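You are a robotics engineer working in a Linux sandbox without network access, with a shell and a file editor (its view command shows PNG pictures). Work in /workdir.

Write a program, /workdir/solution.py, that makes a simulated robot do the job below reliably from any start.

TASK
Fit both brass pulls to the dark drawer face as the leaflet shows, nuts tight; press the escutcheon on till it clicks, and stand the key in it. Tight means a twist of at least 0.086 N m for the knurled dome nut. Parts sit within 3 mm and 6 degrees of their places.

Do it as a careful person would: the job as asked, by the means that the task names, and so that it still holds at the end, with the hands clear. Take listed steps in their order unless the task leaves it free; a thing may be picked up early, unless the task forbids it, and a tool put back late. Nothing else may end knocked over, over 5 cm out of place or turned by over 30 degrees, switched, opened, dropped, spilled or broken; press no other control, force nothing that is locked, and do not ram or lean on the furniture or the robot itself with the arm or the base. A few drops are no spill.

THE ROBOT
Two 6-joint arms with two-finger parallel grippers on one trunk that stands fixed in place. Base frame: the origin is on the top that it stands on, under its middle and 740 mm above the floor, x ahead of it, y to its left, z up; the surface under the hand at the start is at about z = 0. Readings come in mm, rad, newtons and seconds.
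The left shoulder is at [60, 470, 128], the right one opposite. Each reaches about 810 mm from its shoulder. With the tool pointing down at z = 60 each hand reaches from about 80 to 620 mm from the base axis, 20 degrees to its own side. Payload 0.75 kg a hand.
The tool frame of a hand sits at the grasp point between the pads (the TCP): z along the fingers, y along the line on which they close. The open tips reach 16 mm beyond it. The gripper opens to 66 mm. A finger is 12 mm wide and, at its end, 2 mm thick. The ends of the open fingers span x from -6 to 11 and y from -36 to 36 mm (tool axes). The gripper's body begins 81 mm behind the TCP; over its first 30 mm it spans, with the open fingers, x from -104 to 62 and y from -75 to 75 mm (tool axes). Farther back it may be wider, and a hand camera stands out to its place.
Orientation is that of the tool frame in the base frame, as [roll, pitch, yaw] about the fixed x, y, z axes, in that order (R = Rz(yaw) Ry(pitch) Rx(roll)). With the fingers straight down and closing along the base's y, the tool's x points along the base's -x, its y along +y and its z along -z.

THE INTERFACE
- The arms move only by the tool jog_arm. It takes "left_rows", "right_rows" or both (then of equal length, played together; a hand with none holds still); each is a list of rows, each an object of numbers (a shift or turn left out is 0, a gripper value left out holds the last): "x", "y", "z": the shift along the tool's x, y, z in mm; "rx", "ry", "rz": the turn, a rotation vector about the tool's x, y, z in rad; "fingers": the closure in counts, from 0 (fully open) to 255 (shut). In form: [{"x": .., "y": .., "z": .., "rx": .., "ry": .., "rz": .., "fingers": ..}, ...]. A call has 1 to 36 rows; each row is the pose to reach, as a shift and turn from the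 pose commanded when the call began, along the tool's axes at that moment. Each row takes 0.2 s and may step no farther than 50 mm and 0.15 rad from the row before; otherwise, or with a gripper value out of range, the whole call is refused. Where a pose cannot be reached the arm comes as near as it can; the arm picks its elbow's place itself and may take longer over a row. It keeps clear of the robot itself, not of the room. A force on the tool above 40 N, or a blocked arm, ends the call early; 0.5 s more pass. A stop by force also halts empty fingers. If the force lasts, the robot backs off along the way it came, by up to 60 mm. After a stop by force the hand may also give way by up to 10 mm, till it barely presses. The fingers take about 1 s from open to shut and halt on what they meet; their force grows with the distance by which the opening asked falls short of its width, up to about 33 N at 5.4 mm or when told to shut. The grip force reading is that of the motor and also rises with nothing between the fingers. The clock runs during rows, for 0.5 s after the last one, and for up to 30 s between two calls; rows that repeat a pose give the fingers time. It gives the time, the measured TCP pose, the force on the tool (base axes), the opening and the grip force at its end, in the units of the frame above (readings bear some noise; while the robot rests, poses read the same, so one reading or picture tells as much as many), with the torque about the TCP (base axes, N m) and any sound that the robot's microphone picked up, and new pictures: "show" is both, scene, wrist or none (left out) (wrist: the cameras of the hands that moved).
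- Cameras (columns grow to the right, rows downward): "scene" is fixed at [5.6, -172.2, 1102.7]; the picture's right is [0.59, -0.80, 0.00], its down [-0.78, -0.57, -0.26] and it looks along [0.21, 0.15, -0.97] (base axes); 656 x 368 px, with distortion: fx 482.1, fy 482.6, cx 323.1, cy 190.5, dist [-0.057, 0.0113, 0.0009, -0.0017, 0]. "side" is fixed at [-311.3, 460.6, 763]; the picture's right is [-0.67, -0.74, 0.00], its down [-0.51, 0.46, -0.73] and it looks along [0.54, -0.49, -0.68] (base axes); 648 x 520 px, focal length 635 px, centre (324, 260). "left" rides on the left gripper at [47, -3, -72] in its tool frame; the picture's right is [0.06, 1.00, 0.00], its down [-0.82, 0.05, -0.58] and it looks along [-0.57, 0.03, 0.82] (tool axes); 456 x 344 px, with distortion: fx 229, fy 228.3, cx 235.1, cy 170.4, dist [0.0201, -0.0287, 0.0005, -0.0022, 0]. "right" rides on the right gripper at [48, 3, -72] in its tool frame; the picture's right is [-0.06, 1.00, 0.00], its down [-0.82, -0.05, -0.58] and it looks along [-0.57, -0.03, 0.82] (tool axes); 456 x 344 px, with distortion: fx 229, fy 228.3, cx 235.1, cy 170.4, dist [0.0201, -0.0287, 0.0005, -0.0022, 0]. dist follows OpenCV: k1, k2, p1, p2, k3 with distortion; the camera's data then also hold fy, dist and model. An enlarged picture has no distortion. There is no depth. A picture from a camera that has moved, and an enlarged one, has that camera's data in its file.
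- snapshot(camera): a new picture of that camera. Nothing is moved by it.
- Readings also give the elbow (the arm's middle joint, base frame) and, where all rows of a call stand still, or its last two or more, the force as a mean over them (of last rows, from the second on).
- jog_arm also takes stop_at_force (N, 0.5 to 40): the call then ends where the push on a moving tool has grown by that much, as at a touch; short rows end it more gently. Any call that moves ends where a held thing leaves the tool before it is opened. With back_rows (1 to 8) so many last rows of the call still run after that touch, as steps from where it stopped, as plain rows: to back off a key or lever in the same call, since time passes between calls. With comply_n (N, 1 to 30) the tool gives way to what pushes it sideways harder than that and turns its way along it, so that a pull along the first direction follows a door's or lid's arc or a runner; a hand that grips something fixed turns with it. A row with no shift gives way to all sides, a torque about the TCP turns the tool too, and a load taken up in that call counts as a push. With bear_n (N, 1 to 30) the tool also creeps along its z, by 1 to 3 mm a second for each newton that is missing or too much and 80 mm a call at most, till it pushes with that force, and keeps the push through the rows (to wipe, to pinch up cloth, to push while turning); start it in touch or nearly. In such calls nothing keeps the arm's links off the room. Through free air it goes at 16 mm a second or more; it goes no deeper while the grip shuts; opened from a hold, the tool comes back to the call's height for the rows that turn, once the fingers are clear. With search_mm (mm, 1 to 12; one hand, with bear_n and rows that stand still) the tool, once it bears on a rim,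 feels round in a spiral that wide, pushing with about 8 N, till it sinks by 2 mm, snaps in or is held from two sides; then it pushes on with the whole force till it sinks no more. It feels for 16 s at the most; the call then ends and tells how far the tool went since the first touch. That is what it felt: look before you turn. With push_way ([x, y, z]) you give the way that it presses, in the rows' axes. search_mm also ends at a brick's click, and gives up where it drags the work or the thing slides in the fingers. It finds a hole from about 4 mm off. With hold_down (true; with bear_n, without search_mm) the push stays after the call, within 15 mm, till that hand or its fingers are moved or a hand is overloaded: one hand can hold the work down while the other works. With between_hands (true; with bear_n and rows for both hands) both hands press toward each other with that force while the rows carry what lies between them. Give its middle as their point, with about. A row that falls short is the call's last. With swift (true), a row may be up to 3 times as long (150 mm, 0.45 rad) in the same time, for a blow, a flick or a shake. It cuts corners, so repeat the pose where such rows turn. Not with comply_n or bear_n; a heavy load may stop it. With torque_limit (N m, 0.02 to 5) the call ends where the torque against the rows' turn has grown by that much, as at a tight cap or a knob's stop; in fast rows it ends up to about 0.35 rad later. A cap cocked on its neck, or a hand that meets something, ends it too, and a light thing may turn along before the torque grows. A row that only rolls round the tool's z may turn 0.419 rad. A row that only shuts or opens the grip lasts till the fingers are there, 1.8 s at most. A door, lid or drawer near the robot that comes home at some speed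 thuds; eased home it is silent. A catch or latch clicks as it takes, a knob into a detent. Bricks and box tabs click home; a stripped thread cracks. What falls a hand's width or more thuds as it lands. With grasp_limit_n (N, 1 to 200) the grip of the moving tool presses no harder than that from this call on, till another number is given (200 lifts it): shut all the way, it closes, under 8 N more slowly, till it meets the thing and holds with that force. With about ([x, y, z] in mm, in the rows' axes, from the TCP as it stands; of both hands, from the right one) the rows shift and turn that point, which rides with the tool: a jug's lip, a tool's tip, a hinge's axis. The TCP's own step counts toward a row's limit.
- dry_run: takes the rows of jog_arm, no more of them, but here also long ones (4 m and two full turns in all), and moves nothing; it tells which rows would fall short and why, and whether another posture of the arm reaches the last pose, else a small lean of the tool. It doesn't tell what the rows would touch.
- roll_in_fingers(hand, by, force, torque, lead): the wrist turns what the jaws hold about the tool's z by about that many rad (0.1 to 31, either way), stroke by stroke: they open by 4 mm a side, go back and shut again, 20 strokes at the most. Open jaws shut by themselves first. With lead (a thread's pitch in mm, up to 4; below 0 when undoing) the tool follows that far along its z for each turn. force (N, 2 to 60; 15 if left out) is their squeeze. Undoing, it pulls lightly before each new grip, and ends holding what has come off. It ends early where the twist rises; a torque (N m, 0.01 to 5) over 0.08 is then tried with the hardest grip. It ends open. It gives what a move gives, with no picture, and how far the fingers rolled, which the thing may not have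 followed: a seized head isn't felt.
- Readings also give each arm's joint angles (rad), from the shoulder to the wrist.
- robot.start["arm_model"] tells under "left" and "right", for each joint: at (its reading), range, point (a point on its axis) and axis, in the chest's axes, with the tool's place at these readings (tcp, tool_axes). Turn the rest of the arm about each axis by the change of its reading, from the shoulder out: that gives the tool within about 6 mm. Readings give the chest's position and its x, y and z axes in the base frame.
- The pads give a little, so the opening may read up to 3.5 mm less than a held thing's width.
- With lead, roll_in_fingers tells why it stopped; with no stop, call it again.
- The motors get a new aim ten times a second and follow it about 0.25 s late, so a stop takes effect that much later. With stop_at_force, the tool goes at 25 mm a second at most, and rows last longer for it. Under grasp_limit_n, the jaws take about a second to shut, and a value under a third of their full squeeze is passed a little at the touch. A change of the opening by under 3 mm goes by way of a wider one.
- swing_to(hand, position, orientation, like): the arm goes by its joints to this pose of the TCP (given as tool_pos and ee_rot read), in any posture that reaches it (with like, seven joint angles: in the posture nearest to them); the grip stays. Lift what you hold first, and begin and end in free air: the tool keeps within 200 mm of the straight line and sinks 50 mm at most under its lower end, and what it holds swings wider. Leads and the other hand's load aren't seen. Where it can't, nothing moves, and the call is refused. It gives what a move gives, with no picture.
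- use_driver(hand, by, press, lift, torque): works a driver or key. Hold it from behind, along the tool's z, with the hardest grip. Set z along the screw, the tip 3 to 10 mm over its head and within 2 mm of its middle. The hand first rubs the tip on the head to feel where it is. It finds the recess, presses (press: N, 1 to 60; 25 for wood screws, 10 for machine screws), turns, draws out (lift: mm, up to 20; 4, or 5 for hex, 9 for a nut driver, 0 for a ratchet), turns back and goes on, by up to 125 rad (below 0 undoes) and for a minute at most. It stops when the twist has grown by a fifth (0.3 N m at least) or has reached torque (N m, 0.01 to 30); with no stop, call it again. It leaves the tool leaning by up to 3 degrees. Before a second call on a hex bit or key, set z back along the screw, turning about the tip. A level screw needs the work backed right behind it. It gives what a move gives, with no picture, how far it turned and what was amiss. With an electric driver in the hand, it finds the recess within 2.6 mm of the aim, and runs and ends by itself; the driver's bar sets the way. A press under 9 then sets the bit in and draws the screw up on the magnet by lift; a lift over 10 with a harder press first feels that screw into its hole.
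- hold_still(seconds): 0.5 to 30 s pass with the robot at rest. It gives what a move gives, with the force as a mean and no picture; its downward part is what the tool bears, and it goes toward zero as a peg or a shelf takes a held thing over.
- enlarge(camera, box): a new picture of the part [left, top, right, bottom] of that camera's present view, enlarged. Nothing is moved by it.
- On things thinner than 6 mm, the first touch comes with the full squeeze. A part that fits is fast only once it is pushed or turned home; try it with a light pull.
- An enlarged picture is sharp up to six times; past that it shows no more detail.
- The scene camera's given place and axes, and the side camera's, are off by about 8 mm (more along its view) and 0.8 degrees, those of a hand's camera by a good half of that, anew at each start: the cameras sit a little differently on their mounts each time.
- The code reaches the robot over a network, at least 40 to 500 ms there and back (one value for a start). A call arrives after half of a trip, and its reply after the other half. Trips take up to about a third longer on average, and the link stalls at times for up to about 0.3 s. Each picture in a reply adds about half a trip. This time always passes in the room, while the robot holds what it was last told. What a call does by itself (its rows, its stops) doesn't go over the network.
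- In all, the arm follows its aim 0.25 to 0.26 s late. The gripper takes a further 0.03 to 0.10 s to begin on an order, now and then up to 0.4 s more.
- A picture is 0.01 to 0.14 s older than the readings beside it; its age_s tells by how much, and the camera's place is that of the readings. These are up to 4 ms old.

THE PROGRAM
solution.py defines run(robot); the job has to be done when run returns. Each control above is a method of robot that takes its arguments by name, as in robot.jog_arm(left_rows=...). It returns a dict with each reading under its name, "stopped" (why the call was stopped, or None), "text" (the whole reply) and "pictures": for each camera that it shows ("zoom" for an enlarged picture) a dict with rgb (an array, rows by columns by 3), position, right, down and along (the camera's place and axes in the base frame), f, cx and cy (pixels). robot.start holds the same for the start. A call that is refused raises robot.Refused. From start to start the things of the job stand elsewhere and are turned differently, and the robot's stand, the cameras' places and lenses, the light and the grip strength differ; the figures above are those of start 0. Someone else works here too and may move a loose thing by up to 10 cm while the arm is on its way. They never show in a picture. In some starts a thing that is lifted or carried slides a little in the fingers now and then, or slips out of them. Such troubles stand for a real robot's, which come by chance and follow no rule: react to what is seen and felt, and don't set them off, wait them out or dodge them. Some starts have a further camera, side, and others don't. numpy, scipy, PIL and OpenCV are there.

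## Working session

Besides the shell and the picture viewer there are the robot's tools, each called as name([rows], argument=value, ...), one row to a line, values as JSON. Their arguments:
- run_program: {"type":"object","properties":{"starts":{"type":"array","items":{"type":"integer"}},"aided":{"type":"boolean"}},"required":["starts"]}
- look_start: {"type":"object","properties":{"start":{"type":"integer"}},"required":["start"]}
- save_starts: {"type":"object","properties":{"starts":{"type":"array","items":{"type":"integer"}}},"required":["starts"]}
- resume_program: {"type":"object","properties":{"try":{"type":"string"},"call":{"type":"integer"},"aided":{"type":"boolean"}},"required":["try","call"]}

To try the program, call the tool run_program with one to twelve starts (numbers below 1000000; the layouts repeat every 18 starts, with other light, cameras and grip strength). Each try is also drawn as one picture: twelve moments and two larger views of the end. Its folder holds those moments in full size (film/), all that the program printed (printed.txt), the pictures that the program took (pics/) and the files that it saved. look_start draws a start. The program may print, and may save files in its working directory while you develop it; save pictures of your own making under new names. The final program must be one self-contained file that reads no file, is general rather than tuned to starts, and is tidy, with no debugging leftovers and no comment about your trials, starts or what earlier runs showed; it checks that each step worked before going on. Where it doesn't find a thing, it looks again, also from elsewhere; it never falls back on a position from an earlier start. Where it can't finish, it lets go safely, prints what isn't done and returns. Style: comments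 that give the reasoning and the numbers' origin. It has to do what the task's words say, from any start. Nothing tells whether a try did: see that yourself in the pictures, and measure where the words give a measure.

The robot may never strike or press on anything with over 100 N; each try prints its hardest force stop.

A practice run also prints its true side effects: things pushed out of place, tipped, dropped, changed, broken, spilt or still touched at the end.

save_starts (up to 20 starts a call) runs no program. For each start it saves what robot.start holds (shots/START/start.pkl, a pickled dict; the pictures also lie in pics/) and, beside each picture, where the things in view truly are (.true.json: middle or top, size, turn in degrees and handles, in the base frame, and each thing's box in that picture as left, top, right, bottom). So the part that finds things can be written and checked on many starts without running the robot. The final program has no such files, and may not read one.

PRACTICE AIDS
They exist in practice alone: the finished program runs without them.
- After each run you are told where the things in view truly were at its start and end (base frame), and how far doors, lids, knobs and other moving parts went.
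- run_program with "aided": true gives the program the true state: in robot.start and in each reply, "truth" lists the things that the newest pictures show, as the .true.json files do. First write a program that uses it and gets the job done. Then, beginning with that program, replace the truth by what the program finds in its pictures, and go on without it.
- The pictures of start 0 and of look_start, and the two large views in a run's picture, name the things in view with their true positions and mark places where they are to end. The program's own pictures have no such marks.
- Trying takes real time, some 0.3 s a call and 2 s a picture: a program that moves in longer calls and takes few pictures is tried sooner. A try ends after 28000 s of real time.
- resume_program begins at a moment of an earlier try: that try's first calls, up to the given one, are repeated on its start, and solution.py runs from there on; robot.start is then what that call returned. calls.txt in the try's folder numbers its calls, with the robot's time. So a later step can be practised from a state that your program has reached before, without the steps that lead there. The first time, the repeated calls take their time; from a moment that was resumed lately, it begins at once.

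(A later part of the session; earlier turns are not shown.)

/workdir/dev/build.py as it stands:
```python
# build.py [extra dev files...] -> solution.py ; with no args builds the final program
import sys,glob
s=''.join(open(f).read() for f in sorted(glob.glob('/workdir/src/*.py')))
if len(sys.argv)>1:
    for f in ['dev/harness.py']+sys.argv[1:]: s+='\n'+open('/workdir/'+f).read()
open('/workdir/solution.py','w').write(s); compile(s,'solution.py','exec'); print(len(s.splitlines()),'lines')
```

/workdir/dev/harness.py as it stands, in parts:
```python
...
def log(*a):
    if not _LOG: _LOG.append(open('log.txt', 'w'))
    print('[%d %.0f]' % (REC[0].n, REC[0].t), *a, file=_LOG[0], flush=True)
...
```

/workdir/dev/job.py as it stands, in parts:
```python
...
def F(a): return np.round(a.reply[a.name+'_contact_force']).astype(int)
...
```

run_program(starts=[126,127,128,129,130,131,132,133,134,135,136])

```text
start 126: the program ran to its end; ended at 1945 s after 1376 calls; force stops 0; side effects: none; picture: runs/032_start126/film.png
truly, at the start (base frame, mm): brass backplate middle [264.0, 273.0, 22.0], turned -91.0 degrees; brass bail middle [182.0, 193.0, 3.0], turned 118.0 degrees; brass backplate middle [344.0, 230.0, 22.0], turned -106.0 degrees; brass bail middle [193.0, 348.0, 3.0], turned 79.0 degrees; brass pivot collar middle [232.0, -111.0, 6.0], turned 123.0 degrees; brass pivot collar middle [338.0, -319.0, 15.0], turned -172.0 degrees; brass pivot collar middle [433.0, -373.0, 6.0], turned 175.0 degrees; brass pivot collar middle [321.0, -469.0, 15.0], turned -122.0 degrees; steel drawer key middle [363.0, -456.0, 41.0], turned -90.0 degrees; knurled dome nut middle [379.0, -87.0, 7.0], turned -153.0 degrees; knurled dome nut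 middle [181.0, -108.0, 7.0], turned -96.0 degrees; knurled dome nut middle [119.0, -166.0, 7.0], turned 129.0 degrees; knurled dome nut middle [197.0, -527.0, 7.0], turned -42.0 degrees; brass escutcheon middle [289.0, -384.0, 10.0], turned -112.0 degrees; brasses leaflet middle [553.0, -115.0, 133.0], turned -87.0 degrees
truly, at the end (base frame, mm): brass backplate middle [320.0, 6.0, 39.0], turned -90.0 degrees; brass bail middle [299.0, -206.0, 40.0], turned -90.0 degrees; brass backplate middle [321.0, -205.0, 39.0], turned -90.0 degrees; brass bail middle [299.0, 5.0, 40.0], turned -90.0 degrees; brass pivot collar middle [319.0, 43.0, 44.0], turned 143.0 degrees; brass pivot collar middle [319.0, -33.0, 44.0], turned 157.0 degrees; brass pivot collar middle [319.0, -168.0, 44.0], turned -110.0 degrees; brass pivot collar middle [319.0, -243.0, 44.0], turned -92.0 degrees; steel drawer key middle [328.0, -101.0, 48.0], turned -91.0 degrees; knurled dome nut middle [319.0, 43.0, 58.0], turned 178.0 degrees; knurled dome nut middle [319.0, -33.0, 58.0], turned -7.0 degrees; knurled dome nut middle [319.0, -167.0, 58.0], turned -118.0 degrees; knurled dome nut middle [319.0, -243.0, 58.0], turned 142.0 degrees; brass escutcheon middle [328.0, -100.0, 37.0], turned -91.0 degrees; work gloves middle [598.0, 349.0, 13.0], turned -70.0 degrees; magnifying glass middle [630.0, -560.0, 9.0], turned -115.0 degrees
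Trying again, as the left arm stopped: stopped in row 21 (left hand): the held thing left the tool; the commanded pose is now the measured one.
Trying again, as the fingers land on something beside the bail.
Trying again, as the fingers land on something beside the bail.
Trying again, as the fingers land on something beside the bail.
Trying again, as the fingers shut to 0.2 mm, which is not a bail.
Trying again, as the fingers shut to 0.0 mm, which is not a bail.
Trying again, as the left arm stopped: stopped in row 19 (left hand): the held thing left the tool; the commanded pose is now the measured one.
Trying again, as the fingers shut to 0.0 mm, which is not a collar.
Trying again, as the fingers shut to 18.7 mm, which is not a collar.

start 127: the program ran to its end; ended at 1758 s after 1063 calls; force stops 0; side effects: none; picture: runs/032_start127/film.png
truly, at the start (base frame, mm): brass backplate middle [277.0, 423.0, 22.0], turned -89.0 degrees; brass bail middle [369.0, 302.0, 11.0], turned 160.0 degrees; brass backplate middle [371.0, 423.0, 22.0], turned -94.0 degrees; brass bail middle [183.0, 288.0, 3.0], turned -179.0 degrees; brass pivot collar middle [408.0, 133.0, 6.0], turned 157.0 degrees; brass pivot collar middle [138.0, 42.0, 6.0], turned 154.0 degrees; brass pivot collar middle [72.0, -275.0, 6.0], turned -138.0 degrees; brass pivot collar middle [434.0, -300.0, 6.0], turned -156.0 degrees; steel drawer key middle [363.0, -256.0, 41.0], turned -90.0 degrees; knurled dome nut middle [207.0, 132.0, 7.0], turned -111.0 degrees; knurled dome nut middle [336.0, -221.0, 16.0], turned 121.0 degrees; knurled dome nut middle [242.0, 160.0, 7.0], turned 17.0 degrees; knurled dome nut middle [277.0, -242.0, 16.0], turned 47.0 degrees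; brass escutcheon middle [356.0, -161.0, 20.0], turned -96.0 degrees; brasses leaflet middle [569.0, 110.0, 133.0], turned -93.0 degrees
truly, at the end (base frame, mm): brass backplate middle [321.0, -5.0, 39.0], turned -90.0 degrees; brass bail middle [300.0, 205.0, 40.0], turned -90.0 degrees; brass backplate middle [322.0, 205.0, 39.0], turned -90.0 degrees; brass bail middle [300.0, -6.0, 40.0], turned -90.0 degrees; brass pivot collar middle [319.0, 167.0, 44.0], turned -105.0 degrees; brass pivot collar middle [319.0, 243.0, 44.0], turned -154.0 degrees; brass pivot collar middle [319.0, 33.0, 44.0], turned -107.0 degrees; brass pivot collar middle [319.0, -44.0, 44.0], turned -67.0 degrees; steel drawer key middle [326.0, 101.0, 48.0], turned -89.0 degrees; knurled dome nut middle [319.0, 243.0, 58.0], turned 33.0 degrees; knurled dome nut middle [319.0, 33.0, 58.0], turned -81.0 degrees; knurled dome nut middle [319.0, 167.0, 58.0], turned 42.0 degrees; knurled dome nut middle [319.0, -43.0, 58.0], turned 160.0 degrees; brass escutcheon middle [328.0, 100.0, 37.0], turned -90.0 degrees; work gloves middle [598.0, 549.0, 13.0], turned -70.0 degrees; magnifying glass middle [630.0, -360.0, 9.0], turned -115.0 degrees
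Trying again, as the collar is not where it was seen.

start 128: the program ran to its end; ended at 1929 s after 1096 calls; force stops 0; side effects: none; picture: runs/032_start128/film.png
truly, at the start (base frame, mm): brass backplate middle [233.0, 416.0, 22.0], turned -80.0 degrees; brass bail middle [125.0, 94.0, 3.0], turned 9.0 degrees; brass backplate middle [307.0, 435.0, 22.0], turned -90.0 degrees; brass bail middle [347.0, 310.0, 12.0], turned 52.0 degrees; brass pivot collar middle [419.0, -211.0, 6.0], turned 101.0 degrees; brass pivot collar middle [335.0, -129.0, 6.0], turned 9.0 degrees; brass pivot collar middle [75.0, -294.0, 6.0], turned -102.0 degrees; brass pivot collar middle [130.0, -46.0, 6.0], turned -76.0 degrees; steel drawer key middle [313.0, -306.0, 41.0], turned -90.0 degrees; knurled dome nut middle [126.0, -175.0, 7.0], turned 151.0 degrees; knurled dome nut middle [248.0, -196.0, 16.0], turned -83.0 degrees; knurled dome nut middle [335.0, -389.0, 7.0], turned -23.0 degrees; knurled dome nut middle [193.0, 45.0, 7.0], turned 168.0 degrees; brass escutcheon middle [311.0, -214.0, 20.0], turned -87.0 degrees; brasses leaflet middle [473.0, 32.0, 133.0], turned -86.0 degrees
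truly, at the end (base frame, mm): brass backplate middle [272.0, -55.0, 39.0], turned -90.0 degrees; brass bail middle [249.0, -55.0, 40.0], turned -90.0 degrees; brass backplate middle [272.0, 154.0, 39.0], turned -90.0 degrees; brass bail middle [249.0, 154.0, 40.0], turned -90.0 degrees; brass pivot collar middle [269.0, -93.0, 44.0], turned 63.0 degrees; brass pivot collar middle [269.0, 193.0, 44.0], turned 49.0 degrees; brass pivot collar middle [269.0, -17.0, 44.0], turned -127.0 degrees; brass pivot collar middle [269.0, 117.0, 44.0], turned 143.0 degrees; steel drawer key middle [277.0, 51.0, 48.0], turned -91.0 degrees; knurled dome nut middle [269.0, -17.0, 58.0], turned -103.0 degrees; knurled dome nut middle [269.0, -93.0, 58.0], turned 37.0 degrees; knurled dome nut middle [269.0, 117.0, 58.0], turned -48.0 degrees; knurled dome nut middle [269.0, 193.0, 58.0], turned 61.0 degrees; brass escutcheon middle [279.0, 50.0, 37.0], turned -91.0 degrees; work gloves middle [548.0, 499.0, 13.0], turned -70.0 degrees; magnifying glass middle [580.0, -410.0, 9.0], turned -115.0 degrees
Trying again, as the collar has shifted in the fingers.
Trying again, as the collar has shifted in the fingers.

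start 129: the program ran to its end; ended at 1786 s after 1058 calls; force stops 0; side effects: none; picture: runs/032_start129/film.png
truly, at the start (base frame, mm): brass backplate middle [285.0, 384.0, 21.0], turned -94.0 degrees; brass bail middle [172.0, 221.0, 3.0], turned -171.0 degrees; brass backplate middle [357.0, 385.0, 22.0], turned -90.0 degrees; brass bail middle [437.0, 331.0, 9.0], turned 83.0 degrees; brass pivot collar middle [293.0, -256.0, 15.0], turned 135.0 degrees; brass pivot collar middle [176.0, -355.0, 6.0], turned -133.0 degrees; brass pivot collar middle [209.0, -219.0, 8.0], turned -97.0 degrees; brass pivot collar middle [204.0, -381.0, 8.0], turned 94.0 degrees; steel drawer key middle [363.0, -356.0, 41.0], turned -90.0 degrees; knurled dome nut middle [491.0, -426.0, 7.0], turned -85.0 degrees; knurled dome nut middle [396.0, -41.0, 7.0], turned 86.0 degrees; knurled dome nut middle [117.0, -53.0, 7.0], turned -169.0 degrees; knurled dome nut middle [195.0, -170.0, 7.0], turned 71.0 degrees; brass escutcheon middle [364.0, -283.0, 19.0], turned -83.0 degrees; brasses leaflet middle [556.0, -52.0, 133.0], turned -91.0 degrees
truly, at the end (base frame, mm): brass backplate middle [321.0, -105.0, 39.0], turned -90.0 degrees; brass bail middle [299.0, -105.0, 40.0], turned -90.0 degrees; brass backplate middle [322.0, 104.0, 39.0], turned -90.0 degrees; brass bail middle [300.0, 105.0, 40.0], turned -90.0 degrees; brass pivot collar middle [319.0, -67.0, 44.0], turned 123.0 degrees; brass pivot collar middle [319.0, -144.0, 44.0], turned -108.0 degrees; brass pivot collar middle [319.0, 143.0, 44.0], turned 83.0 degrees; brass pivot collar middle [319.0, 67.0, 44.0], turned -79.0 degrees; steel drawer key middle [326.0,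 0.0, 48.0], turned -90.0 degrees; knurled dome nut middle [319.0, -143.0, 58.0], turned -46.0 degrees; knurled dome nut middle [319.0, 143.0, 58.0], turned 51.0 degrees; knurled dome nut middle [319.0, 67.0, 58.0], turned -6.0 degrees; knurled dome nut middle [319.0, -67.0, 58.0], turned -157.0 degrees; brass escutcheon middle [328.0, 0.0, 37.0], turned -90.0 degrees; work gloves middle [598.0, 449.0, 13.0], turned -70.0 degrees; magnifying glass middle [630.0, -460.0, 9.0], turned -115.0 degrees

start 130: the program ran to its end; ended at 1676 s after 1027 calls; force stops 0; side effects: none; picture: runs/032_start130/film.png
truly, at the start (base frame, mm): brass backplate middle [272.0, 385.0, 22.0], turned -90.0 degrees; brass bail middle [353.0, 222.0, 18.0], turned 126.0 degrees; brass backplate middle [347.0, 365.0, 22.0], turned -83.0 degrees; brass bail middle [176.0, 335.0, 3.0], turned -17.0 degrees; brass pivot collar middle [141.0, -58.0, 6.0], turned 47.0 degrees; brass pivot collar middle [178.0, -342.0, 6.0], turned 42.0 degrees; brass pivot collar middle [91.0, -92.0, 6.0], turned -157.0 degrees; brass pivot collar middle [184.0, -260.0, 6.0], turned 39.0 degrees; steel drawer key middle [363.0, -356.0, 41.0], turned -90.0 degrees; knurled dome nut middle [384.0, 77.0, 7.0], turned 140.0 degrees; knurled dome nut middle [475.0, -216.0, 7.0], turned 20.0 degrees; knurled dome nut middle [294.0, -351.0, 16.0], turned -23.0 degrees; knurled dome nut middle [110.0, -271.0, 7.0], turned -1.0 degrees; brass escutcheon middle [311.0, -265.0, 10.0], turned -94.0 degrees; brasses leaflet middle [535.0, 40.0, 133.0], turned -97.0 degrees
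truly, at the end (base frame, mm): brass backplate middle [321.0, 105.0, 39.0], turned -91.0 degrees; brass bail middle [298.0, -106.0, 40.0], turned -90.0 degrees; brass backplate middle [320.0, -106.0, 39.0], turned -90.0 degrees; brass bail middle [299.0, 104.0, 40.0], turned -91.0 degrees; brass pivot collar middle [318.0, 143.0, 44.0], turned -31.0 degrees; brass pivot collar middle [319.0, -143.0, 44.0], turned 27.0 degrees; brass pivot collar middle [319.0, 67.0, 44.0], turned -172.0 degrees; brass pivot collar middle [319.0, -67.0, 44.0], turned 32.0 degrees; steel drawer key middle [326.0, -1.0, 48.0], turned -91.0 degrees; knurled dome nut middle [319.0, 143.0, 58.0], turned 14.0 degrees; knurled dome nut middle [319.0, 67.0, 58.0], turned -145.0 degrees; knurled dome nut middle [319.0, -143.0, 58.0], turned 113.0 degrees; knurled dome nut middle [319.0, -67.0, 58.0], turned 92.0 degrees; brass escutcheon middle [328.0, 0.0, 37.0], turned -90.0 degrees; work gloves middle [598.0, 449.0, 13.0], turned -70.0 degrees; magnifying glass middle [630.0, -460.0, 9.0], turned -115.0 degrees

start 131: the program ran to its end; ended at 1856 s after 1065 calls; force stops 0; side effects: none; picture: runs/032_start131/film.png
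truly, at the start (base frame, mm): brass backplate middle [222.0, 371.0, 22.0], turned -99.0 degrees; brass bail middle [147.0, 175.0, 3.0], turned -165.0 degrees; brass backplate middle [326.0, 370.0, 19.0], turned -84.0 degrees; brass bail middle [330.0, 234.0, 17.0], turned -78.0 degrees; brass pivot collar middle [213.0, -253.0, 15.0], turned -92.0 degrees; brass pivot collar middle [195.0, -476.0, 6.0], turned -75.0 degrees; brass pivot collar middle [236.0, -357.0, 15.0], turned -12.0 degrees; brass pivot collar middle [341.0, -97.0, 6.0], turned 13.0 degrees; steel drawer key middle [313.0, -356.0, 41.0], turned -90.0 degrees; knurled dome nut middle [334.0, -53.0, 7.0], turned 119.0 degrees; knurled dome nut middle [192.0, -20.0, 7.0], turned -122.0 degrees; knurled dome nut middle [348.0, -190.0, 7.0], turned -30.0 degrees; knurled dome nut middle [147.0, -196.0, 7.0], turned 162.0 degrees; brass escutcheon middle [311.0, -252.0, 20.0], turned -80.0 degrees; brasses leaflet middle [496.0, -2.0, 133.0], turned -96.0 degrees
truly, at the end (base frame, mm): brass backplate middle [271.0, 104.0, 39.0], turned -90.0 degrees; brass bail middle [249.0, -105.0, 40.0], turned -90.0 degrees; brass backplate middle [271.0, -106.0, 39.0], turned -89.0 degrees; brass bail middle [249.0, 104.0, 40.0], turned -90.0 degrees; brass pivot collar middle [269.0, 67.0, 44.0], turned 166.0 degrees; brass pivot collar middle [269.0, -67.0, 44.0], turned 20.0 degrees; brass pivot collar middle [270.0, 143.0, 44.0], turned -36.0 degrees; steel drawer key middle [275.0, 1.0, 48.0], turned -90.0 degrees; knurled dome nut middle [269.0, 67.0, 58.0], turned 61.0 degrees; knurled dome nut middle [269.0, 143.0, 58.0], turned 140.0 degrees; knurled dome nut middle [269.0, -67.0, 58.0],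 turned 83.0 degrees; knurled dome nut middle [269.0, -143.0, 58.0], turned -63.0 degrees; brass escutcheon middle [278.0, 0.0, 37.0], turned -90.0 degrees; work gloves middle [548.0, 449.0, 13.0], turned -70.0 degrees; magnifying glass middle [580.0, -460.0, 9.0], turned -115.0 degrees
Trying again, as the left arm stopped: stopped in row 1 (left hand): the held thing left the tool; the commanded pose is now the measured one.
Trying again, as the collar is not where it was seen.

start 132: the program ran to its end; ended at 1949 s after 1055 calls; force stops 0; side effects: none; picture: runs/032_start132/film.png
truly, at the start (base frame, mm): brass backplate middle [275.0, 436.0, 22.0], turned -95.0 degrees; brass bail middle [361.0, 308.0, 22.0], turned 23.0 degrees; brass backplate middle [357.0, 435.0, 22.0], turned -90.0 degrees; brass bail middle [188.0, 298.0, 3.0], turned -104.0 degrees; brass pivot collar middle [163.0, -267.0, 6.0], turned 21.0 degrees; brass pivot collar middle [479.0, -243.0, 6.0], turned -33.0 degrees; brass pivot collar middle [208.0, -98.0, 6.0], turned -67.0 degrees; brass pivot collar middle [435.0, -323.0, 6.0], turned 17.0 degrees; steel drawer key middle [363.0, -306.0, 41.0], turned -90.0 degrees; knurled dome nut middle [258.0, -216.0, 16.0], turned -56.0 degrees; knurled dome nut middle [122.0, -146.0, 7.0], turned -180.0 degrees; knurled dome nut middle [195.0, -210.0, 7.0], turned -2.0 degrees; knurled dome nut middle [208.0, -171.0, 7.0], turned -100.0 degrees; brass escutcheon middle [309.0, -231.0, 10.0], turned -71.0 degrees; brasses leaflet middle [504.0, 27.0, 133.0], turned -91.0 degrees
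truly, at the end (base frame, mm): brass backplate middle [322.0, -56.0, 39.0], turned -90.0 degrees; brass bail middle [300.0, 156.0, 40.0], turned -90.0 degrees; brass backplate middle [321.0, 155.0, 39.0], turned -90.0 degrees; brass bail middle [300.0, -55.0, 40.0], turned -90.0 degrees; brass pivot collar middle [319.0, -18.0, 44.0], turned 21.0 degrees; brass pivot collar middle [319.0, 117.0, 44.0], turned -55.0 degrees; brass pivot collar middle [319.0, 193.0, 44.0], turned -73.0 degrees; brass pivot collar middle [319.0, -93.0, 44.0], turned 77.0 degrees; steel drawer key middle [326.0, 50.0, 48.0], turned -91.0 degrees; knurled dome nut middle [319.0, -93.0, 58.0], turned 73.0 degrees; knurled dome nut middle [319.0, 117.0, 58.0], turned 15.0 degrees; knurled dome nut middle [319.0, -17.0, 58.0], turned 54.0 degrees; knurled dome nut middle [319.0, 193.0, 58.0], turned -24.0 degrees; brass escutcheon middle [329.0, 50.0, 37.0], turned -90.0 degrees; work gloves middle [598.0, 499.0, 13.0], turned -70.0 degrees; magnifying glass middle [630.0, -410.0, 9.0], turned -115.0 degrees
Trying again, as the nut has shifted in the fingers.

start 133: the program ran to its end; ended at 1626 s after 1008 calls; force stops 0; side effects: none; picture: runs/032_start133/film.png
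truly, at the start (base frame, mm): brass backplate middle [272.0, 285.0, 22.0], turned -90.0 degrees; brass bail middle [168.0, 32.0, 3.0], turned 64.0 degrees; brass backplate middle [369.0, 271.0, 21.0], turned -85.0 degrees; brass bail middle [190.0, 286.0, 7.0], turned -6.0 degrees; brass pivot collar middle [391.0, -99.0, 6.0], turned 159.0 degrees; brass pivot collar middle [213.0, -170.0, 6.0], turned -93.0 degrees; brass pivot collar middle [294.0, -368.0, 15.0], turned -99.0 degrees; brass pivot collar middle [315.0, -428.0, 15.0], turned 178.0 degrees; steel drawer key middle [363.0, -456.0, 41.0], turned -90.0 degrees; knurled dome nut middle [541.0, -407.0, 7.0], turned 40.0 degrees; knurled dome nut middle [475.0, -457.0, 7.0], turned 104.0 degrees; brass escutcheon middle [362.0, -350.0, 20.0], turned -95.0 degrees; brasses leaflet middle [563.0, -97.0, 133.0], turned -83.0 degrees; magnifying glass middle [630.0, -560.0, 9.0], turned -115.0 degrees
truly, at the end (base frame, mm): brass backplate middle [321.0, 5.0, 39.0], turned -90.0 degrees; brass bail middle [299.0, -205.0, 40.0], turned -90.0 degrees; brass backplate middle [320.0, -205.0, 39.0], turned -90.0 degrees; brass bail middle [300.0, 5.0, 40.0], turned -90.0 degrees; brass pivot collar middle [318.0, -33.0, 44.0], turned -99.0 degrees; brass pivot collar middle [319.0, -168.0, 44.0], turned -79.0 degrees; brass pivot collar middle [319.0, -242.0, 44.0], turned -149.0 degrees; steel drawer key middle [325.0, -100.0, 48.0], turned -91.0 degrees; knurled dome nut middle [319.0, -33.0, 58.0], turned -7.0 degrees; knurled dome nut middle [319.0, 43.0, 58.0], turned 90.0 degrees; knurled dome nut middle [319.0, -167.0, 58.0], turned -141.0 degrees; knurled dome nut middle [319.0, -243.0, 58.0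], turned -70.0 degrees; brass escutcheon middle [328.0, -100.0, 37.0], turned -91.0 degrees; work gloves middle [598.0, 349.0, 13.0], turned -70.0 degrees; magnifying glass middle [630.0, -560.0, 9.0], turned -115.0 degrees; brasses leaflet middle [563.0, -97.0, 133.0], turned -83.0 degrees
Trying again, as the left arm stopped: stopped in row 4 (left hand): the held thing left the tool; the commanded pose is now the measured one.

start 134: the program ran to its end; ended at 1849 s after 978 calls; force stops 0; side effects: none; picture: runs/032_start134/film.png
truly, at the start (base frame, mm): brass backplate middle [273.0, 373.0, 22.0], turned -87.0 degrees; brass bail middle [161.0, 65.0, 3.0], turned 67.0 degrees; brass backplate middle [381.0, 368.0, 19.0], turned -85.0 degrees; brass bail middle [178.0, 193.0, 3.0], turned -169.0 degrees; brass pivot collar middle [290.0, -372.0, 15.0], turned 159.0 degrees; brass pivot collar middle [308.0, -189.0, 6.0], turned -91.0 degrees; brass pivot collar middle [193.0, -414.0, 6.0], turned 110.0 degrees; brass pivot collar middle [497.0, -290.0, 6.0], turned 56.0 degrees; steel drawer key middle [363.0, -356.0, 41.0], turned -90.0 degrees; knurled dome nut middle [240.0, -70.0, 7.0], turned -177.0 degrees; knurled dome nut middle [375.0, -68.0, 7.0], turned 7.0 degrees; knurled dome nut middle [174.0, -335.0, 7.0], turned -94.0 degrees; knurled dome nut middle [163.0, -198.0, 7.0], turned 117.0 degrees; brass escutcheon middle [291.0, -301.0, 10.0], turned -117.0 degrees; brasses leaflet middle [535.0, -9.0, 133.0], turned -86.0 degrees
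truly, at the end (base frame, mm): brass backplate middle [321.0, 105.0, 39.0], turned -90.0 degrees; brass bail middle [299.0, -106.0, 40.0], turned -90.0 degrees; brass backplate middle [321.0, -105.0, 39.0], turned -90.0 degrees; brass bail middle [299.0, 104.0, 40.0], turned -90.0 degrees; brass pivot collar middle [319.0, -68.0, 44.0], turned -175.0 degrees; brass pivot collar middle [319.0, 66.0, 44.0], turned 24.0 degrees; brass pivot collar middle [318.0, -143.0, 44.0], turned 131.0 degrees; brass pivot collar middle [319.0, 143.0, 44.0], turned 80.0 degrees; steel drawer key middle [326.0, 0.0, 48.0], turned -92.0 degrees; knurled dome nut middle [319.0, 67.0, 58.0], turned 116.0 degrees; knurled dome nut middle [319.0, 143.0, 58.0], turned 10.0 degrees; knurled dome nut middle [319.0, -143.0, 58.0], turned 19.0 degrees; knurled dome nut middle [319.0, -67.0, 58.0], turned -110.0 degrees; brass escutcheon middle [328.0, 0.0, 37.0], turned -90.0 degrees; work gloves middle [598.0, 449.0, 13.0], turned -70.0 degrees; magnifying glass middle [630.0, -460.0, 9.0], turned -115.0 degrees
Trying again, as the right arm stopped: stopped in row 4 (right hand): the held thing left the tool; the commanded pose is now the measured one.
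Trying again, as the collar has shifted in the fingers.

start 135: the program ran to its end; ended at 1814 s after 1228 calls; force stops 0; side effects: none; picture: runs/032_start135/film.png
truly, at the start (base frame, mm): brass backplate middle [222.0, 435.0, 22.0], turned -90.0 degrees; brass bail middle [200.0, 268.0, 15.0], turned 131.0 degrees; brass backplate middle [303.0, 421.0, 22.0], turned -103.0 degrees; brass bail middle [107.0, 293.0, 3.0], turned 91.0 degrees; brass pivot collar middle [184.0, 129.0, 6.0], turned -64.0 degrees; brass pivot collar middle [378.0, -330.0, 6.0], turned 20.0 degrees; brass pivot collar middle [31.0, -273.0, 6.0], turned 101.0 degrees; brass pivot collar middle [239.0, -426.0, 6.0], turned 161.0 degrees; steel drawer key middle [313.0, -306.0, 41.0], turned -90.0 degrees; knurled dome nut middle [134.0, -174.0, 7.0], turned -84.0 degrees; knurled dome nut middle [60.0, -122.0, 7.0], turned -20.0 degrees; knurled dome nut middle [347.0, -12.0, 7.0], turned -53.0 degrees; knurled dome nut middle [176.0, -158.0, 16.0], turned -179.0 degrees; brass escutcheon middle [243.0, -249.0, 10.0], turned -92.0 degrees; brasses leaflet middle [494.0, 44.0, 133.0], turned -85.0 degrees; work gloves middle [548.0, 499.0, 13.0], turned -70.0 degrees
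truly, at the end (base frame, mm): brass backplate middle [271.0, -56.0, 39.0], turned -90.0 degrees; brass bail middle [249.0, -56.0, 40.0], turned -89.0 degrees; brass backplate middle [271.0, 155.0, 39.0], turned -90.0 degrees; brass bail middle [249.0, 154.0, 40.0], turned -89.0 degrees; brass pivot collar middle [269.0, 193.0, 44.0], turned -121.0 degrees; brass pivot collar middle [269.0, -18.0, 44.0], turned 115.0 degrees; brass pivot collar middle [269.0, 117.0, 44.0], turned 142.0 degrees; brass pivot collar middle [269.0, -94.0, 44.0], turned -146.0 degrees; steel drawer key middle [275.0, 50.0, 48.0], turned -90.0 degrees; knurled dome nut middle [269.0, -17.0, 58.0], turned 46.0 degrees; knurled dome nut middle [269.0, 117.0, 58.0], turned -169.0 degrees; knurled dome nut middle [269.0, 193.0, 58.0], turned 173.0 degrees; knurled dome nut middle [269.0, -93.0, 58.0], turned -12.0 degrees; brass escutcheon middle [279.0, 50.0, 37.0], turned -90.0 degrees; work gloves middle [548.0, 499.0, 13.0], turned -70.0 degrees; magnifying glass middle [580.0, -410.0, 9.0], turned -115.0 degrees

start 136: the program ran to its end; ended at 1923 s after 1193 calls; force stops 0; side effects: none; picture: runs/032_start136/film.png
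truly, at the start (base frame, mm): brass backplate middle [269.0, 370.0, 22.0], turned -91.0 degrees; brass bail middle [179.0, 64.0, 3.0], turned 169.0 degrees; brass backplate middle [354.0, 371.0, 22.0], turned -83.0 degrees; brass bail middle [182.0, 300.0, 3.0], turned 129.0 degrees; brass pivot collar middle [401.0, -268.0, 15.0], turned -77.0 degrees; brass pivot collar middle [232.0, -3.0, 6.0], turned 178.0 degrees; brass pivot collar middle [431.0, -185.0, 6.0], turned -69.0 degrees; brass pivot collar middle [72.0, -205.0, 6.0], turned 0.0 degrees; steel drawer key middle [363.0, -356.0, 41.0], turned -90.0 degrees; knurled dome nut middle [124.0, -292.0, 7.0], turned 80.0 degrees; knurled dome nut middle [132.0, -19.0, 7.0], turned -41.0 degrees; knurled dome nut middle [381.0, -32.0, 7.0], turned 122.0 degrees; knurled dome nut middle [354.0, -463.0, 7.0], turned 69.0 degrees; brass escutcheon middle [296.0, -280.0, 10.0], turned -125.0 degrees; brasses leaflet middle [579.0, 60.0, 133.0], turned -91.0 degrees; magnifying glass middle [630.0, -460.0, 9.0], turned -115.0 degrees
truly, at the end (base frame, mm): brass backplate middle [321.0, -106.0, 39.0], turned -90.0 degrees; brass bail middle [299.0, -106.0, 40.0], turned -89.0 degrees; brass backplate middle [322.0, 105.0, 39.0], turned -90.0 degrees; brass bail middle [300.0, 104.0, 40.0], turned -90.0 degrees; brass pivot collar middle [319.0, -143.0, 44.0], turned -18.0 degrees; brass pivot collar middle [319.0, 144.0, 44.0], turned 59.0 degrees; brass pivot collar middle [319.0, 66.0, 44.0], turned -37.0 degrees; brass pivot collar middle [319.0, -68.0, 44.0], turned -34.0 degrees; steel drawer key middle [327.0, -1.0, 48.0], turned -91.0 degrees; knurled dome nut middle [319.0, -67.0, 58.0], turned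 -146.0 degrees; knurled dome nut middle [319.0, 143.0, 58.0], turned 133.0 degrees; knurled dome nut middle [319.0, 67.0, 58.0], turned 100.0 degrees; knurled dome nut middle [319.0, -143.0, 58.0], turned -110.0 degrees; brass escutcheon middle [328.0, 0.0, 37.0], turned -90.0 degrees; work gloves middle [598.0, 449.0, 13.0], turned -70.0 degrees; magnifying glass middle [630.0, -460.0, 9.0], turned -115.0 degrees
Trying again, as the left arm stopped: stopped in row 21 (left hand): the held thing left the tool; the commanded pose is now the measured one.
Trying again, as the backplate has slipped in the fingers.
Trying again, as the right arm stopped: stopped in row 5 (right hand): the held thing left the tool; the commanded pose is now the measured one.
Trying again, as the collar is not where it was seen.
Trying again, as the fingers land on something beside the nut.
```

```bash
cd /workdir; for s in 126 128 131 132 134 136; do echo == $s; grep -B3 -E "TROUBLE" runs/032_start$s/log.txt | grep -vE "settle|sink|CHECK|^--|!!" | cut -c1-150 | head -24; done
```

```text
== 126
[161 227]   held [ 2.8 -2.  14.8] y-180 t180 gap 49.0 33.5
[161 227]  PUT backplate left [165.5  -0.1   1.2] y-98 t0 tool t-0
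[162 232] TROUBLE the left arm stopped: stopped in row 21 (left hand): the held thing left the tool; the commanded pose is now the measured one
[291 381]    lower left 3.4
[291 381] TROUBLE the fingers land on something beside the bail
[338 411]    lower left 4.3
[338 411] TROUBLE the fingers land on something beside the bail
[408 444]    lower left 3.7
[408 444] TROUBLE the fingers land on something beside the bail
[427 470]    lower left 7.8
[428 471]    shut 0.2
[430 473] TROUBLE the fingers shut to 0.2 mm, which is not a bail
[472 504]    lower left 4.5
[473 505]    shut 0.0
[475 507] TROUBLE the fingers shut to 0.0 mm, which is not a bail
[568 615]   held [  3.  -38.   12.3] y-0 t180 gap 6.9 33.0
[568 615]  PUT bail left [184.8 -37.5   4.4] y179 t0 tool t-0
[569 620] TROUBLE the left arm stopped: stopped in row 19 (left hand): the held thing left the tool; the commanded pose is now the measured one
[684 796]    lower left -0.4
[685 797]    shut 0.0
[687 800] TROUBLE the fingers shut to 0.0 mm, which is not a collar
[725 840]    lower left 0.5
[726 846]    shut 18.7
[728 848] TROUBLE the fingers shut to 18.7 mm, which is not a collar
== 128
[450 665]  MOUNT collar left [268.3 118.2  38. ]
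[452 668]    fit in_hand collar [307.2 118.6  84.7] y-86 t0 0.51
[452 668] TROUBLE the collar has shifted in the fingers
[476 717]  MOUNT collar left [268.3 118.2  38. ]
[478 721]    fit in_hand collar [308.6 118.9  83.1] y31 t0 0.52
[478 721] TROUBLE the collar has shifted in the fingers
== 131
[229 372]    lower left 1.7
[230 374] TROUBLE the left arm stopped: stopped in row 1 (left hand): the held thing left the tool; the commanded pose is now the measured one
[340 484]   ways tipped_grips 5 best 1.6
[340 484]  PICK collar right [ 207.4 -470.4   -0.3] y0 t0 tool t29 q5 0.2
[344 503]    fit pick collar [ 207.4 -470.4   -0.3] y0 t0 0.00
[344 503] TROUBLE the collar is not where it was seen
== 132
[731 1308]    roll -5.39 q5 -2.69 T -0.05 [317.2 118.1  70.3] gap 12.7 
[734 1312]    fit in_hand nut [396.2 124.9  88.8] y-169 t1 0.59
[734 1312] TROUBLE the nut has shifted in the fingers
== 134
[171 290]    fit in_hand backplate [378.9 -42.2  70.9] y-89 t0 0.93
[171 290]   in hand moved [-0.  -0.2 -0.2] [ 0.  -0.1  0. ] gap 49.1
[173 294] TROUBLE the right arm stopped: stopped in row 4 (right hand): the held thing left the tool; the commanded pose is now the measured one
[361 613]  MOUNT collar left [320.2  73.4  38. ]
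[363 616]    fit in_hand collar [361.8  71.3  84.5] y3 t1 0.51
[363 616] TROUBLE the collar has shifted in the fingers
== 136
[159 218]   held [ 4.3 -2.  13.8] y-180 t179 gap 49.0 23.2
[159 218]  PUT backplate left [192.8 -79.3   2.2] y-78 t1 tool t-0
[160 223] TROUBLE the left arm stopped: stopped in row 21 (left hand): the held thing left the tool; the commanded pose is now the measured one
[162 225]  PUT backplate left [193.  -63.    2.2] y-76 t1 tool t-0
[163 227] TROUBLE the backplate has slipped in the fingers
[242 347]   held [27.7  2.3 18.3] y180 t15 gap 44.1 22.3
[242 347]  PUT backplate right [183.3 -73.7  68.8] y-146 t68 tool t97
[243 348] TROUBLE the right arm stopped: stopped in row 5 (right hand): the held thing left the tool; the commanded pose is now the measured one
[579 876]  identify ['col', 'nut'] [135. -17.  10.] -> 0.92 nut [135.3 -16.2   0.5] y0 t0
[579 876]  PICK collar left [235.2   2.3   0.5] y-0 t1 tool t-0 q5 -1.2
[584 890]    fit pick collar [234.    5.    0.6] y-0 t1 -0.17
[584 890] TROUBLE the collar is not where it was seen
[770 1195]    lower left 10.0
[770 1195] TROUBLE the fingers land on something beside the nut
```

View /workdir/runs/032_start131/film.png

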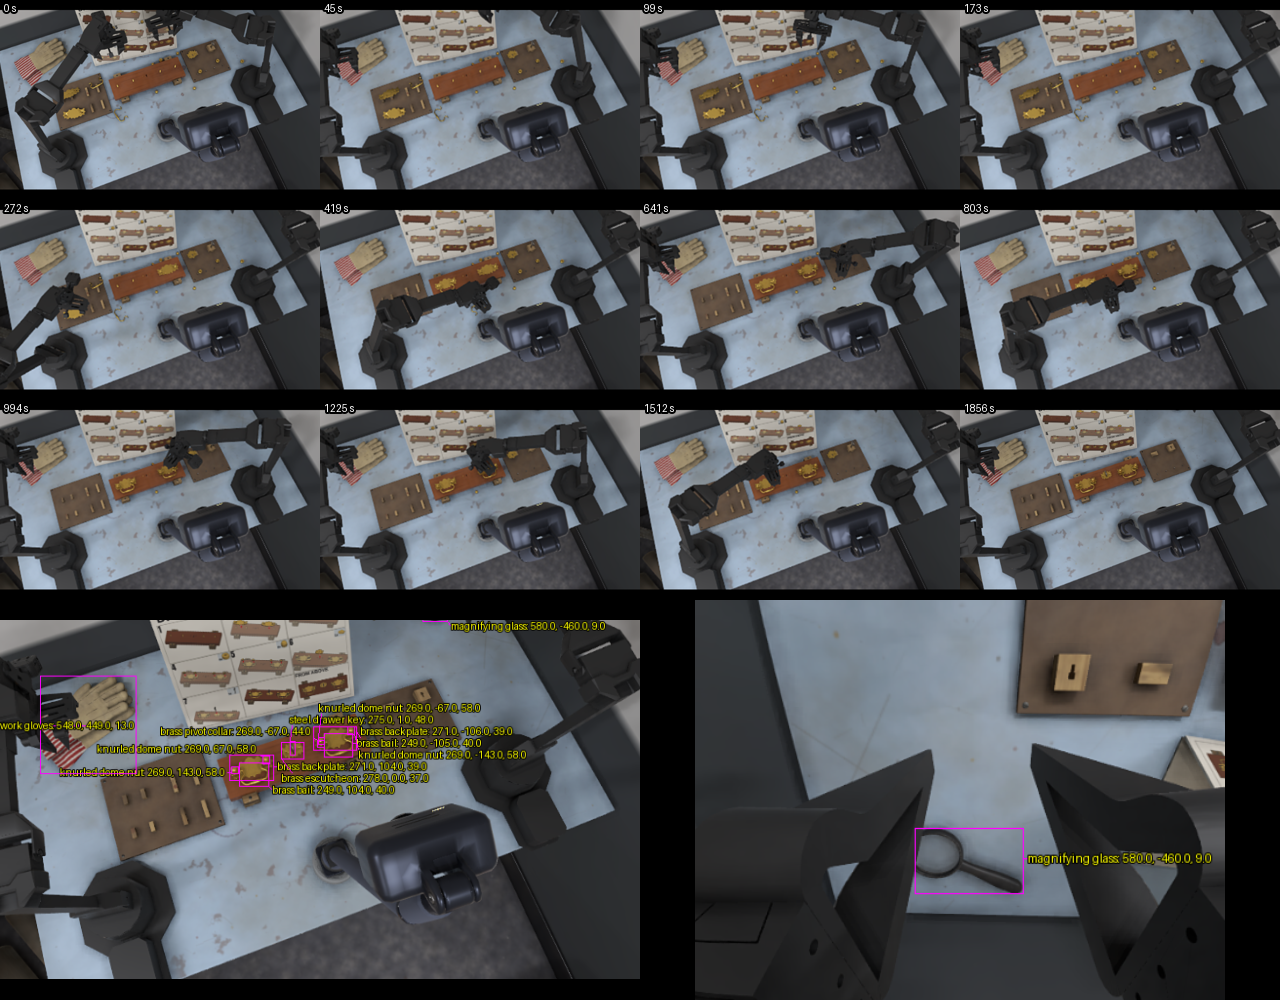

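```bash
cd /workdir; python - <<'E'
import re,glob
for d in sorted(glob.glob('runs/032_*')):
    out=[]; T=[]; cur=[]; F=None
    for l in open(d+'/log.txt'):
        m=re.search(r'held .* gap ([\d.]+) ([\d.]+)',l)
        if m: F=m[2]
        m=re.search(r'roll 0.20 q5 (\S+) T (\S+)',l)
        if m: T.append((float(m[2]),'left the' in l))
        m=re.search(r'withstands (\w+) fr (\S+)',l)
        if m:
            fr=float(m[2]); cur.append('%s%d:%.2f%s'%(m[1][0],len(T),max(t for t,_ in T[-4:])-fr,'*' if T[-1][1] else '')); T=[]
        if 'DONE nut' in l: out.append('(%sN '%F[:2]+' '.join(cur)+')'); cur=[]
    print(d[9:],*out)
E
```

```text
start126 (32N T3:0.18 T3:0.19) (33N T3:0.22 T3:0.17) (33N T2:0.23 T2:0.17) (32N T3:0.21 T1:0.16)
start127 (33N T3:0.19 T3:0.19) (32N T2:0.17 T2:0.19) (33N T4:0.25 T1:0.17) (33N T2:0.21 T2:0.29)
start128 (31N T3:0.23 T1:0.17) (32N T2:0.18 T3:0.20) (31N T3:0.19 T3:0.19) (32N T2:0.16 T2:0.18)
start129 (33N T4:0.18 T1:0.19) (33N T3:0.21 T3:0.24) (32N T3:0.16 T4:0.25) (32N T3:0.25 T3:0.21)
start130 (20N T10:0.11 T3:0.16) (21N F8:0.03* T1:0.16 T5:0.08*) (21N T7:0.15 T8:0.21) (21N F11:0.04* T4:0.08* T3:0.18)
start131 (26N T3:0.20 T9:0.14) (25N T5:0.13 T4:0.15*) (26N T2:0.16 T1:0.17) (25N T11:0.19 T3:0.16)
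start132 (22N T11:0.14 T5:0.14) (21N T4:0.21 T4:0.13*) (22N T5:0.14 T2:0.20) (21N T4:0.14 T3:0.17)
start133 (32N T2:0.17 T2:0.17) (32N T1:0.17 T1:0.17) (33N T2:0.20 T2:0.20) (32N T3:0.20 T3:0.19)
start134 (32N T3:0.18 T3:0.25) (32N T3:0.18 T3:0.18) (33N T1:0.24 T1:0.20) (33N T3:0.16 T3:0.25)
start135 (21N T3:0.16 F7:0.04* T3:0.17 T8:0.13) (21N T4:0.11* T3:0.14) (21N T10:0.07* T2:0.19) (21N T6:0.13 T8:0.16)
start136 (23N T3:0.17 T9:0.15) (23N T2:0.18 T5:0.11) (23N T2:0.16 T11:0.07*) (22N T5:0.14 T8:0.17)
```

```bash
cd /workdir; for d in runs/02[3-9]_* runs/03[12]_*; do [ -f $d/log.txt ] || continue; python - "$d" <<'E'
import sys,re
d=sys.argv[1]; out=[]; picks=0
for l in open(d+'/log.txt'):
    if ' PICK ' in l: picks+=1
    m=re.search(r'TROUBLE the (\w+) is not where',l)
    if m: out.append('%s@%d'%(m[1][:3],picks))
if out: print(d[5:],*out,end=' | ')
E
done; echo; grep -h "not where" runs/030_*/printed.txt | sort | uniq -c; cat runs/02[89]_*/log.txt runs/032_*/log.txt | grep TROUBLE | sed -E 's/^\[[0-9 ]+\] //; s/[0-9.]+/N/g; s/(left|right)/S/g' | cut -c1-90 | sort | uniq -c | sort -rn
```

```text
024_start25 col@9 | 024_start30 bai@7 | 024_start34 bai@8 | 025_start40 nut@13 nut@14 nut@15 nut@16 | 025_start46 col@8 | 025_start49 bac@4 | 025_start51 esc@18 | 028_start52 bai@9 | 028_start59 bac@2 | 028_start66 bac@3 | 029_start103 bac@4 col@12 | 029_start106 bac@3 bac@6 bai@11 | 029_start96 col@9 | 031_start7 bac@3 | 032_start127 col@6 | 032_start131 col@7 | 032_start136 col@13 | 
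      3 Trying again, as the bail is not where it was seen.
      1 Trying again, as the collar is not where it was seen.
     18 TROUBLE the S arm stopped: stopped in row N (S hand): the held thing S the tool; the comma
     13 TROUBLE the fingers shut to N mm, which is not a bail
     12 TROUBLE the fingers land on something beside the bail
      8 TROUBLE the collar has shifted in the fingers
      5 TROUBLE the fingers shut to N mm, which is not a backplate
      5 TROUBLE the collar is not where it was seen
      5 TROUBLE the backplate is not where it was seen
      3 TROUBLE the fingers shut to N mm, which is not a collar
      2 TROUBLE the nut does not go on
      2 TROUBLE the bail is not where it was seen
      2 TROUBLE the bail is not on its seat
      2 TROUBLE the S arm stopped: stopped in row N (S hand): the force on the tool passed its lim
      1 TROUBLE the nut has slipped in the fingers
      1 TROUBLE the nut has shifted in the fingers
      1 TROUBLE the fingers shut to N mm, which is not a escutcheon
      1 TROUBLE the fingers land on something beside the nut
      1 TROUBLE the fingers land on something beside the escutcheon
      1 TROUBLE the fingers land on something beside the backplate
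      1 TROUBLE the backplate has slipped in the fingers
```

```bash
cd /workdir; python dev/build.py; awk 'length>120' solution.py; python -m pyflakes solution.py 2>&1 | head; sed -n 1,60p solution.py; grep -n -i -E "trial|start [0-9]|earlier run|layout|debug" solution.py; cp solution.py v/solution_033.py; cp -r src v/src_033
```

```text
2621 lines
python3.13: No module named pyflakes
"""Fits two brass pulls, the escutcheon and its key to the drawer face.

The arms are soft and read some millimetres and degrees wrong, while the holes leave
about a millimetre. So the program goes about it like this:

1. Both hand cameras survey the bench. The drawer face and its studs, whose sizes are
   known, serve to calibrate both arms and both cameras.
2. Each loose part is looked at from close by, and a model of its shape is fitted to
   its outline, which tells what it is and how it lies.
3. The parts go on in the leaflet's order: backplates, bails, pivot collars, dome nuts,
   escutcheon, key. One that lies wrongly, or out of the reach of the arm that has to fit
   it, is first set down anew on the bench. Each is measured again in the fingers.
4. Each is checked on its seat, by sight or by feel; the nuts by their twist, and the
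   escutcheon by its click. A step that has gone wrong is tried again from a fresh look.

Lengths are in mm and angles in rad, in the base frame, unless a comment says otherwise.
"""
import copy
import re
from functools import cached_property, partial
from itertools import product

import cv2
import numpy as np
from scipy.spatial.transform import Rotation

X_AXIS, Y_AXIS, UP = np.eye(3)
DOWN = np.diag([-1.0, 1.0, -1.0])       # fingers down, camera on the robot's side
AROUND = np.arange(-6, 6) * np.pi / 6   # headings to choose from
DICE = np.random.default_rng(0)         # breaks ties, so that a second attempt differs


class Trouble(Exception):
    """A step did not work out; the text says how."""


class Missing(Trouble):
    """A part is nowhere in view, so trying again is of no use."""


# A picture that shows nothing of use can also leave a fit without numbers to work on.
MISHAPS = Trouble, ValueError, IndexError, cv2.error


# ---------------------------------------------------------------- geometry

def unit(v):
    v = np.asarray(v, float)
    return v / np.maximum(np.linalg.norm(v, axis=-1, keepdims=True), 1e-12)


def length(v):
    return float(np.linalg.norm(v))


def turn(vector):
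    """The rotation matrix of a rotation vector."""
    return cv2.Rodrigues(np.array(vector, float))[0]
```

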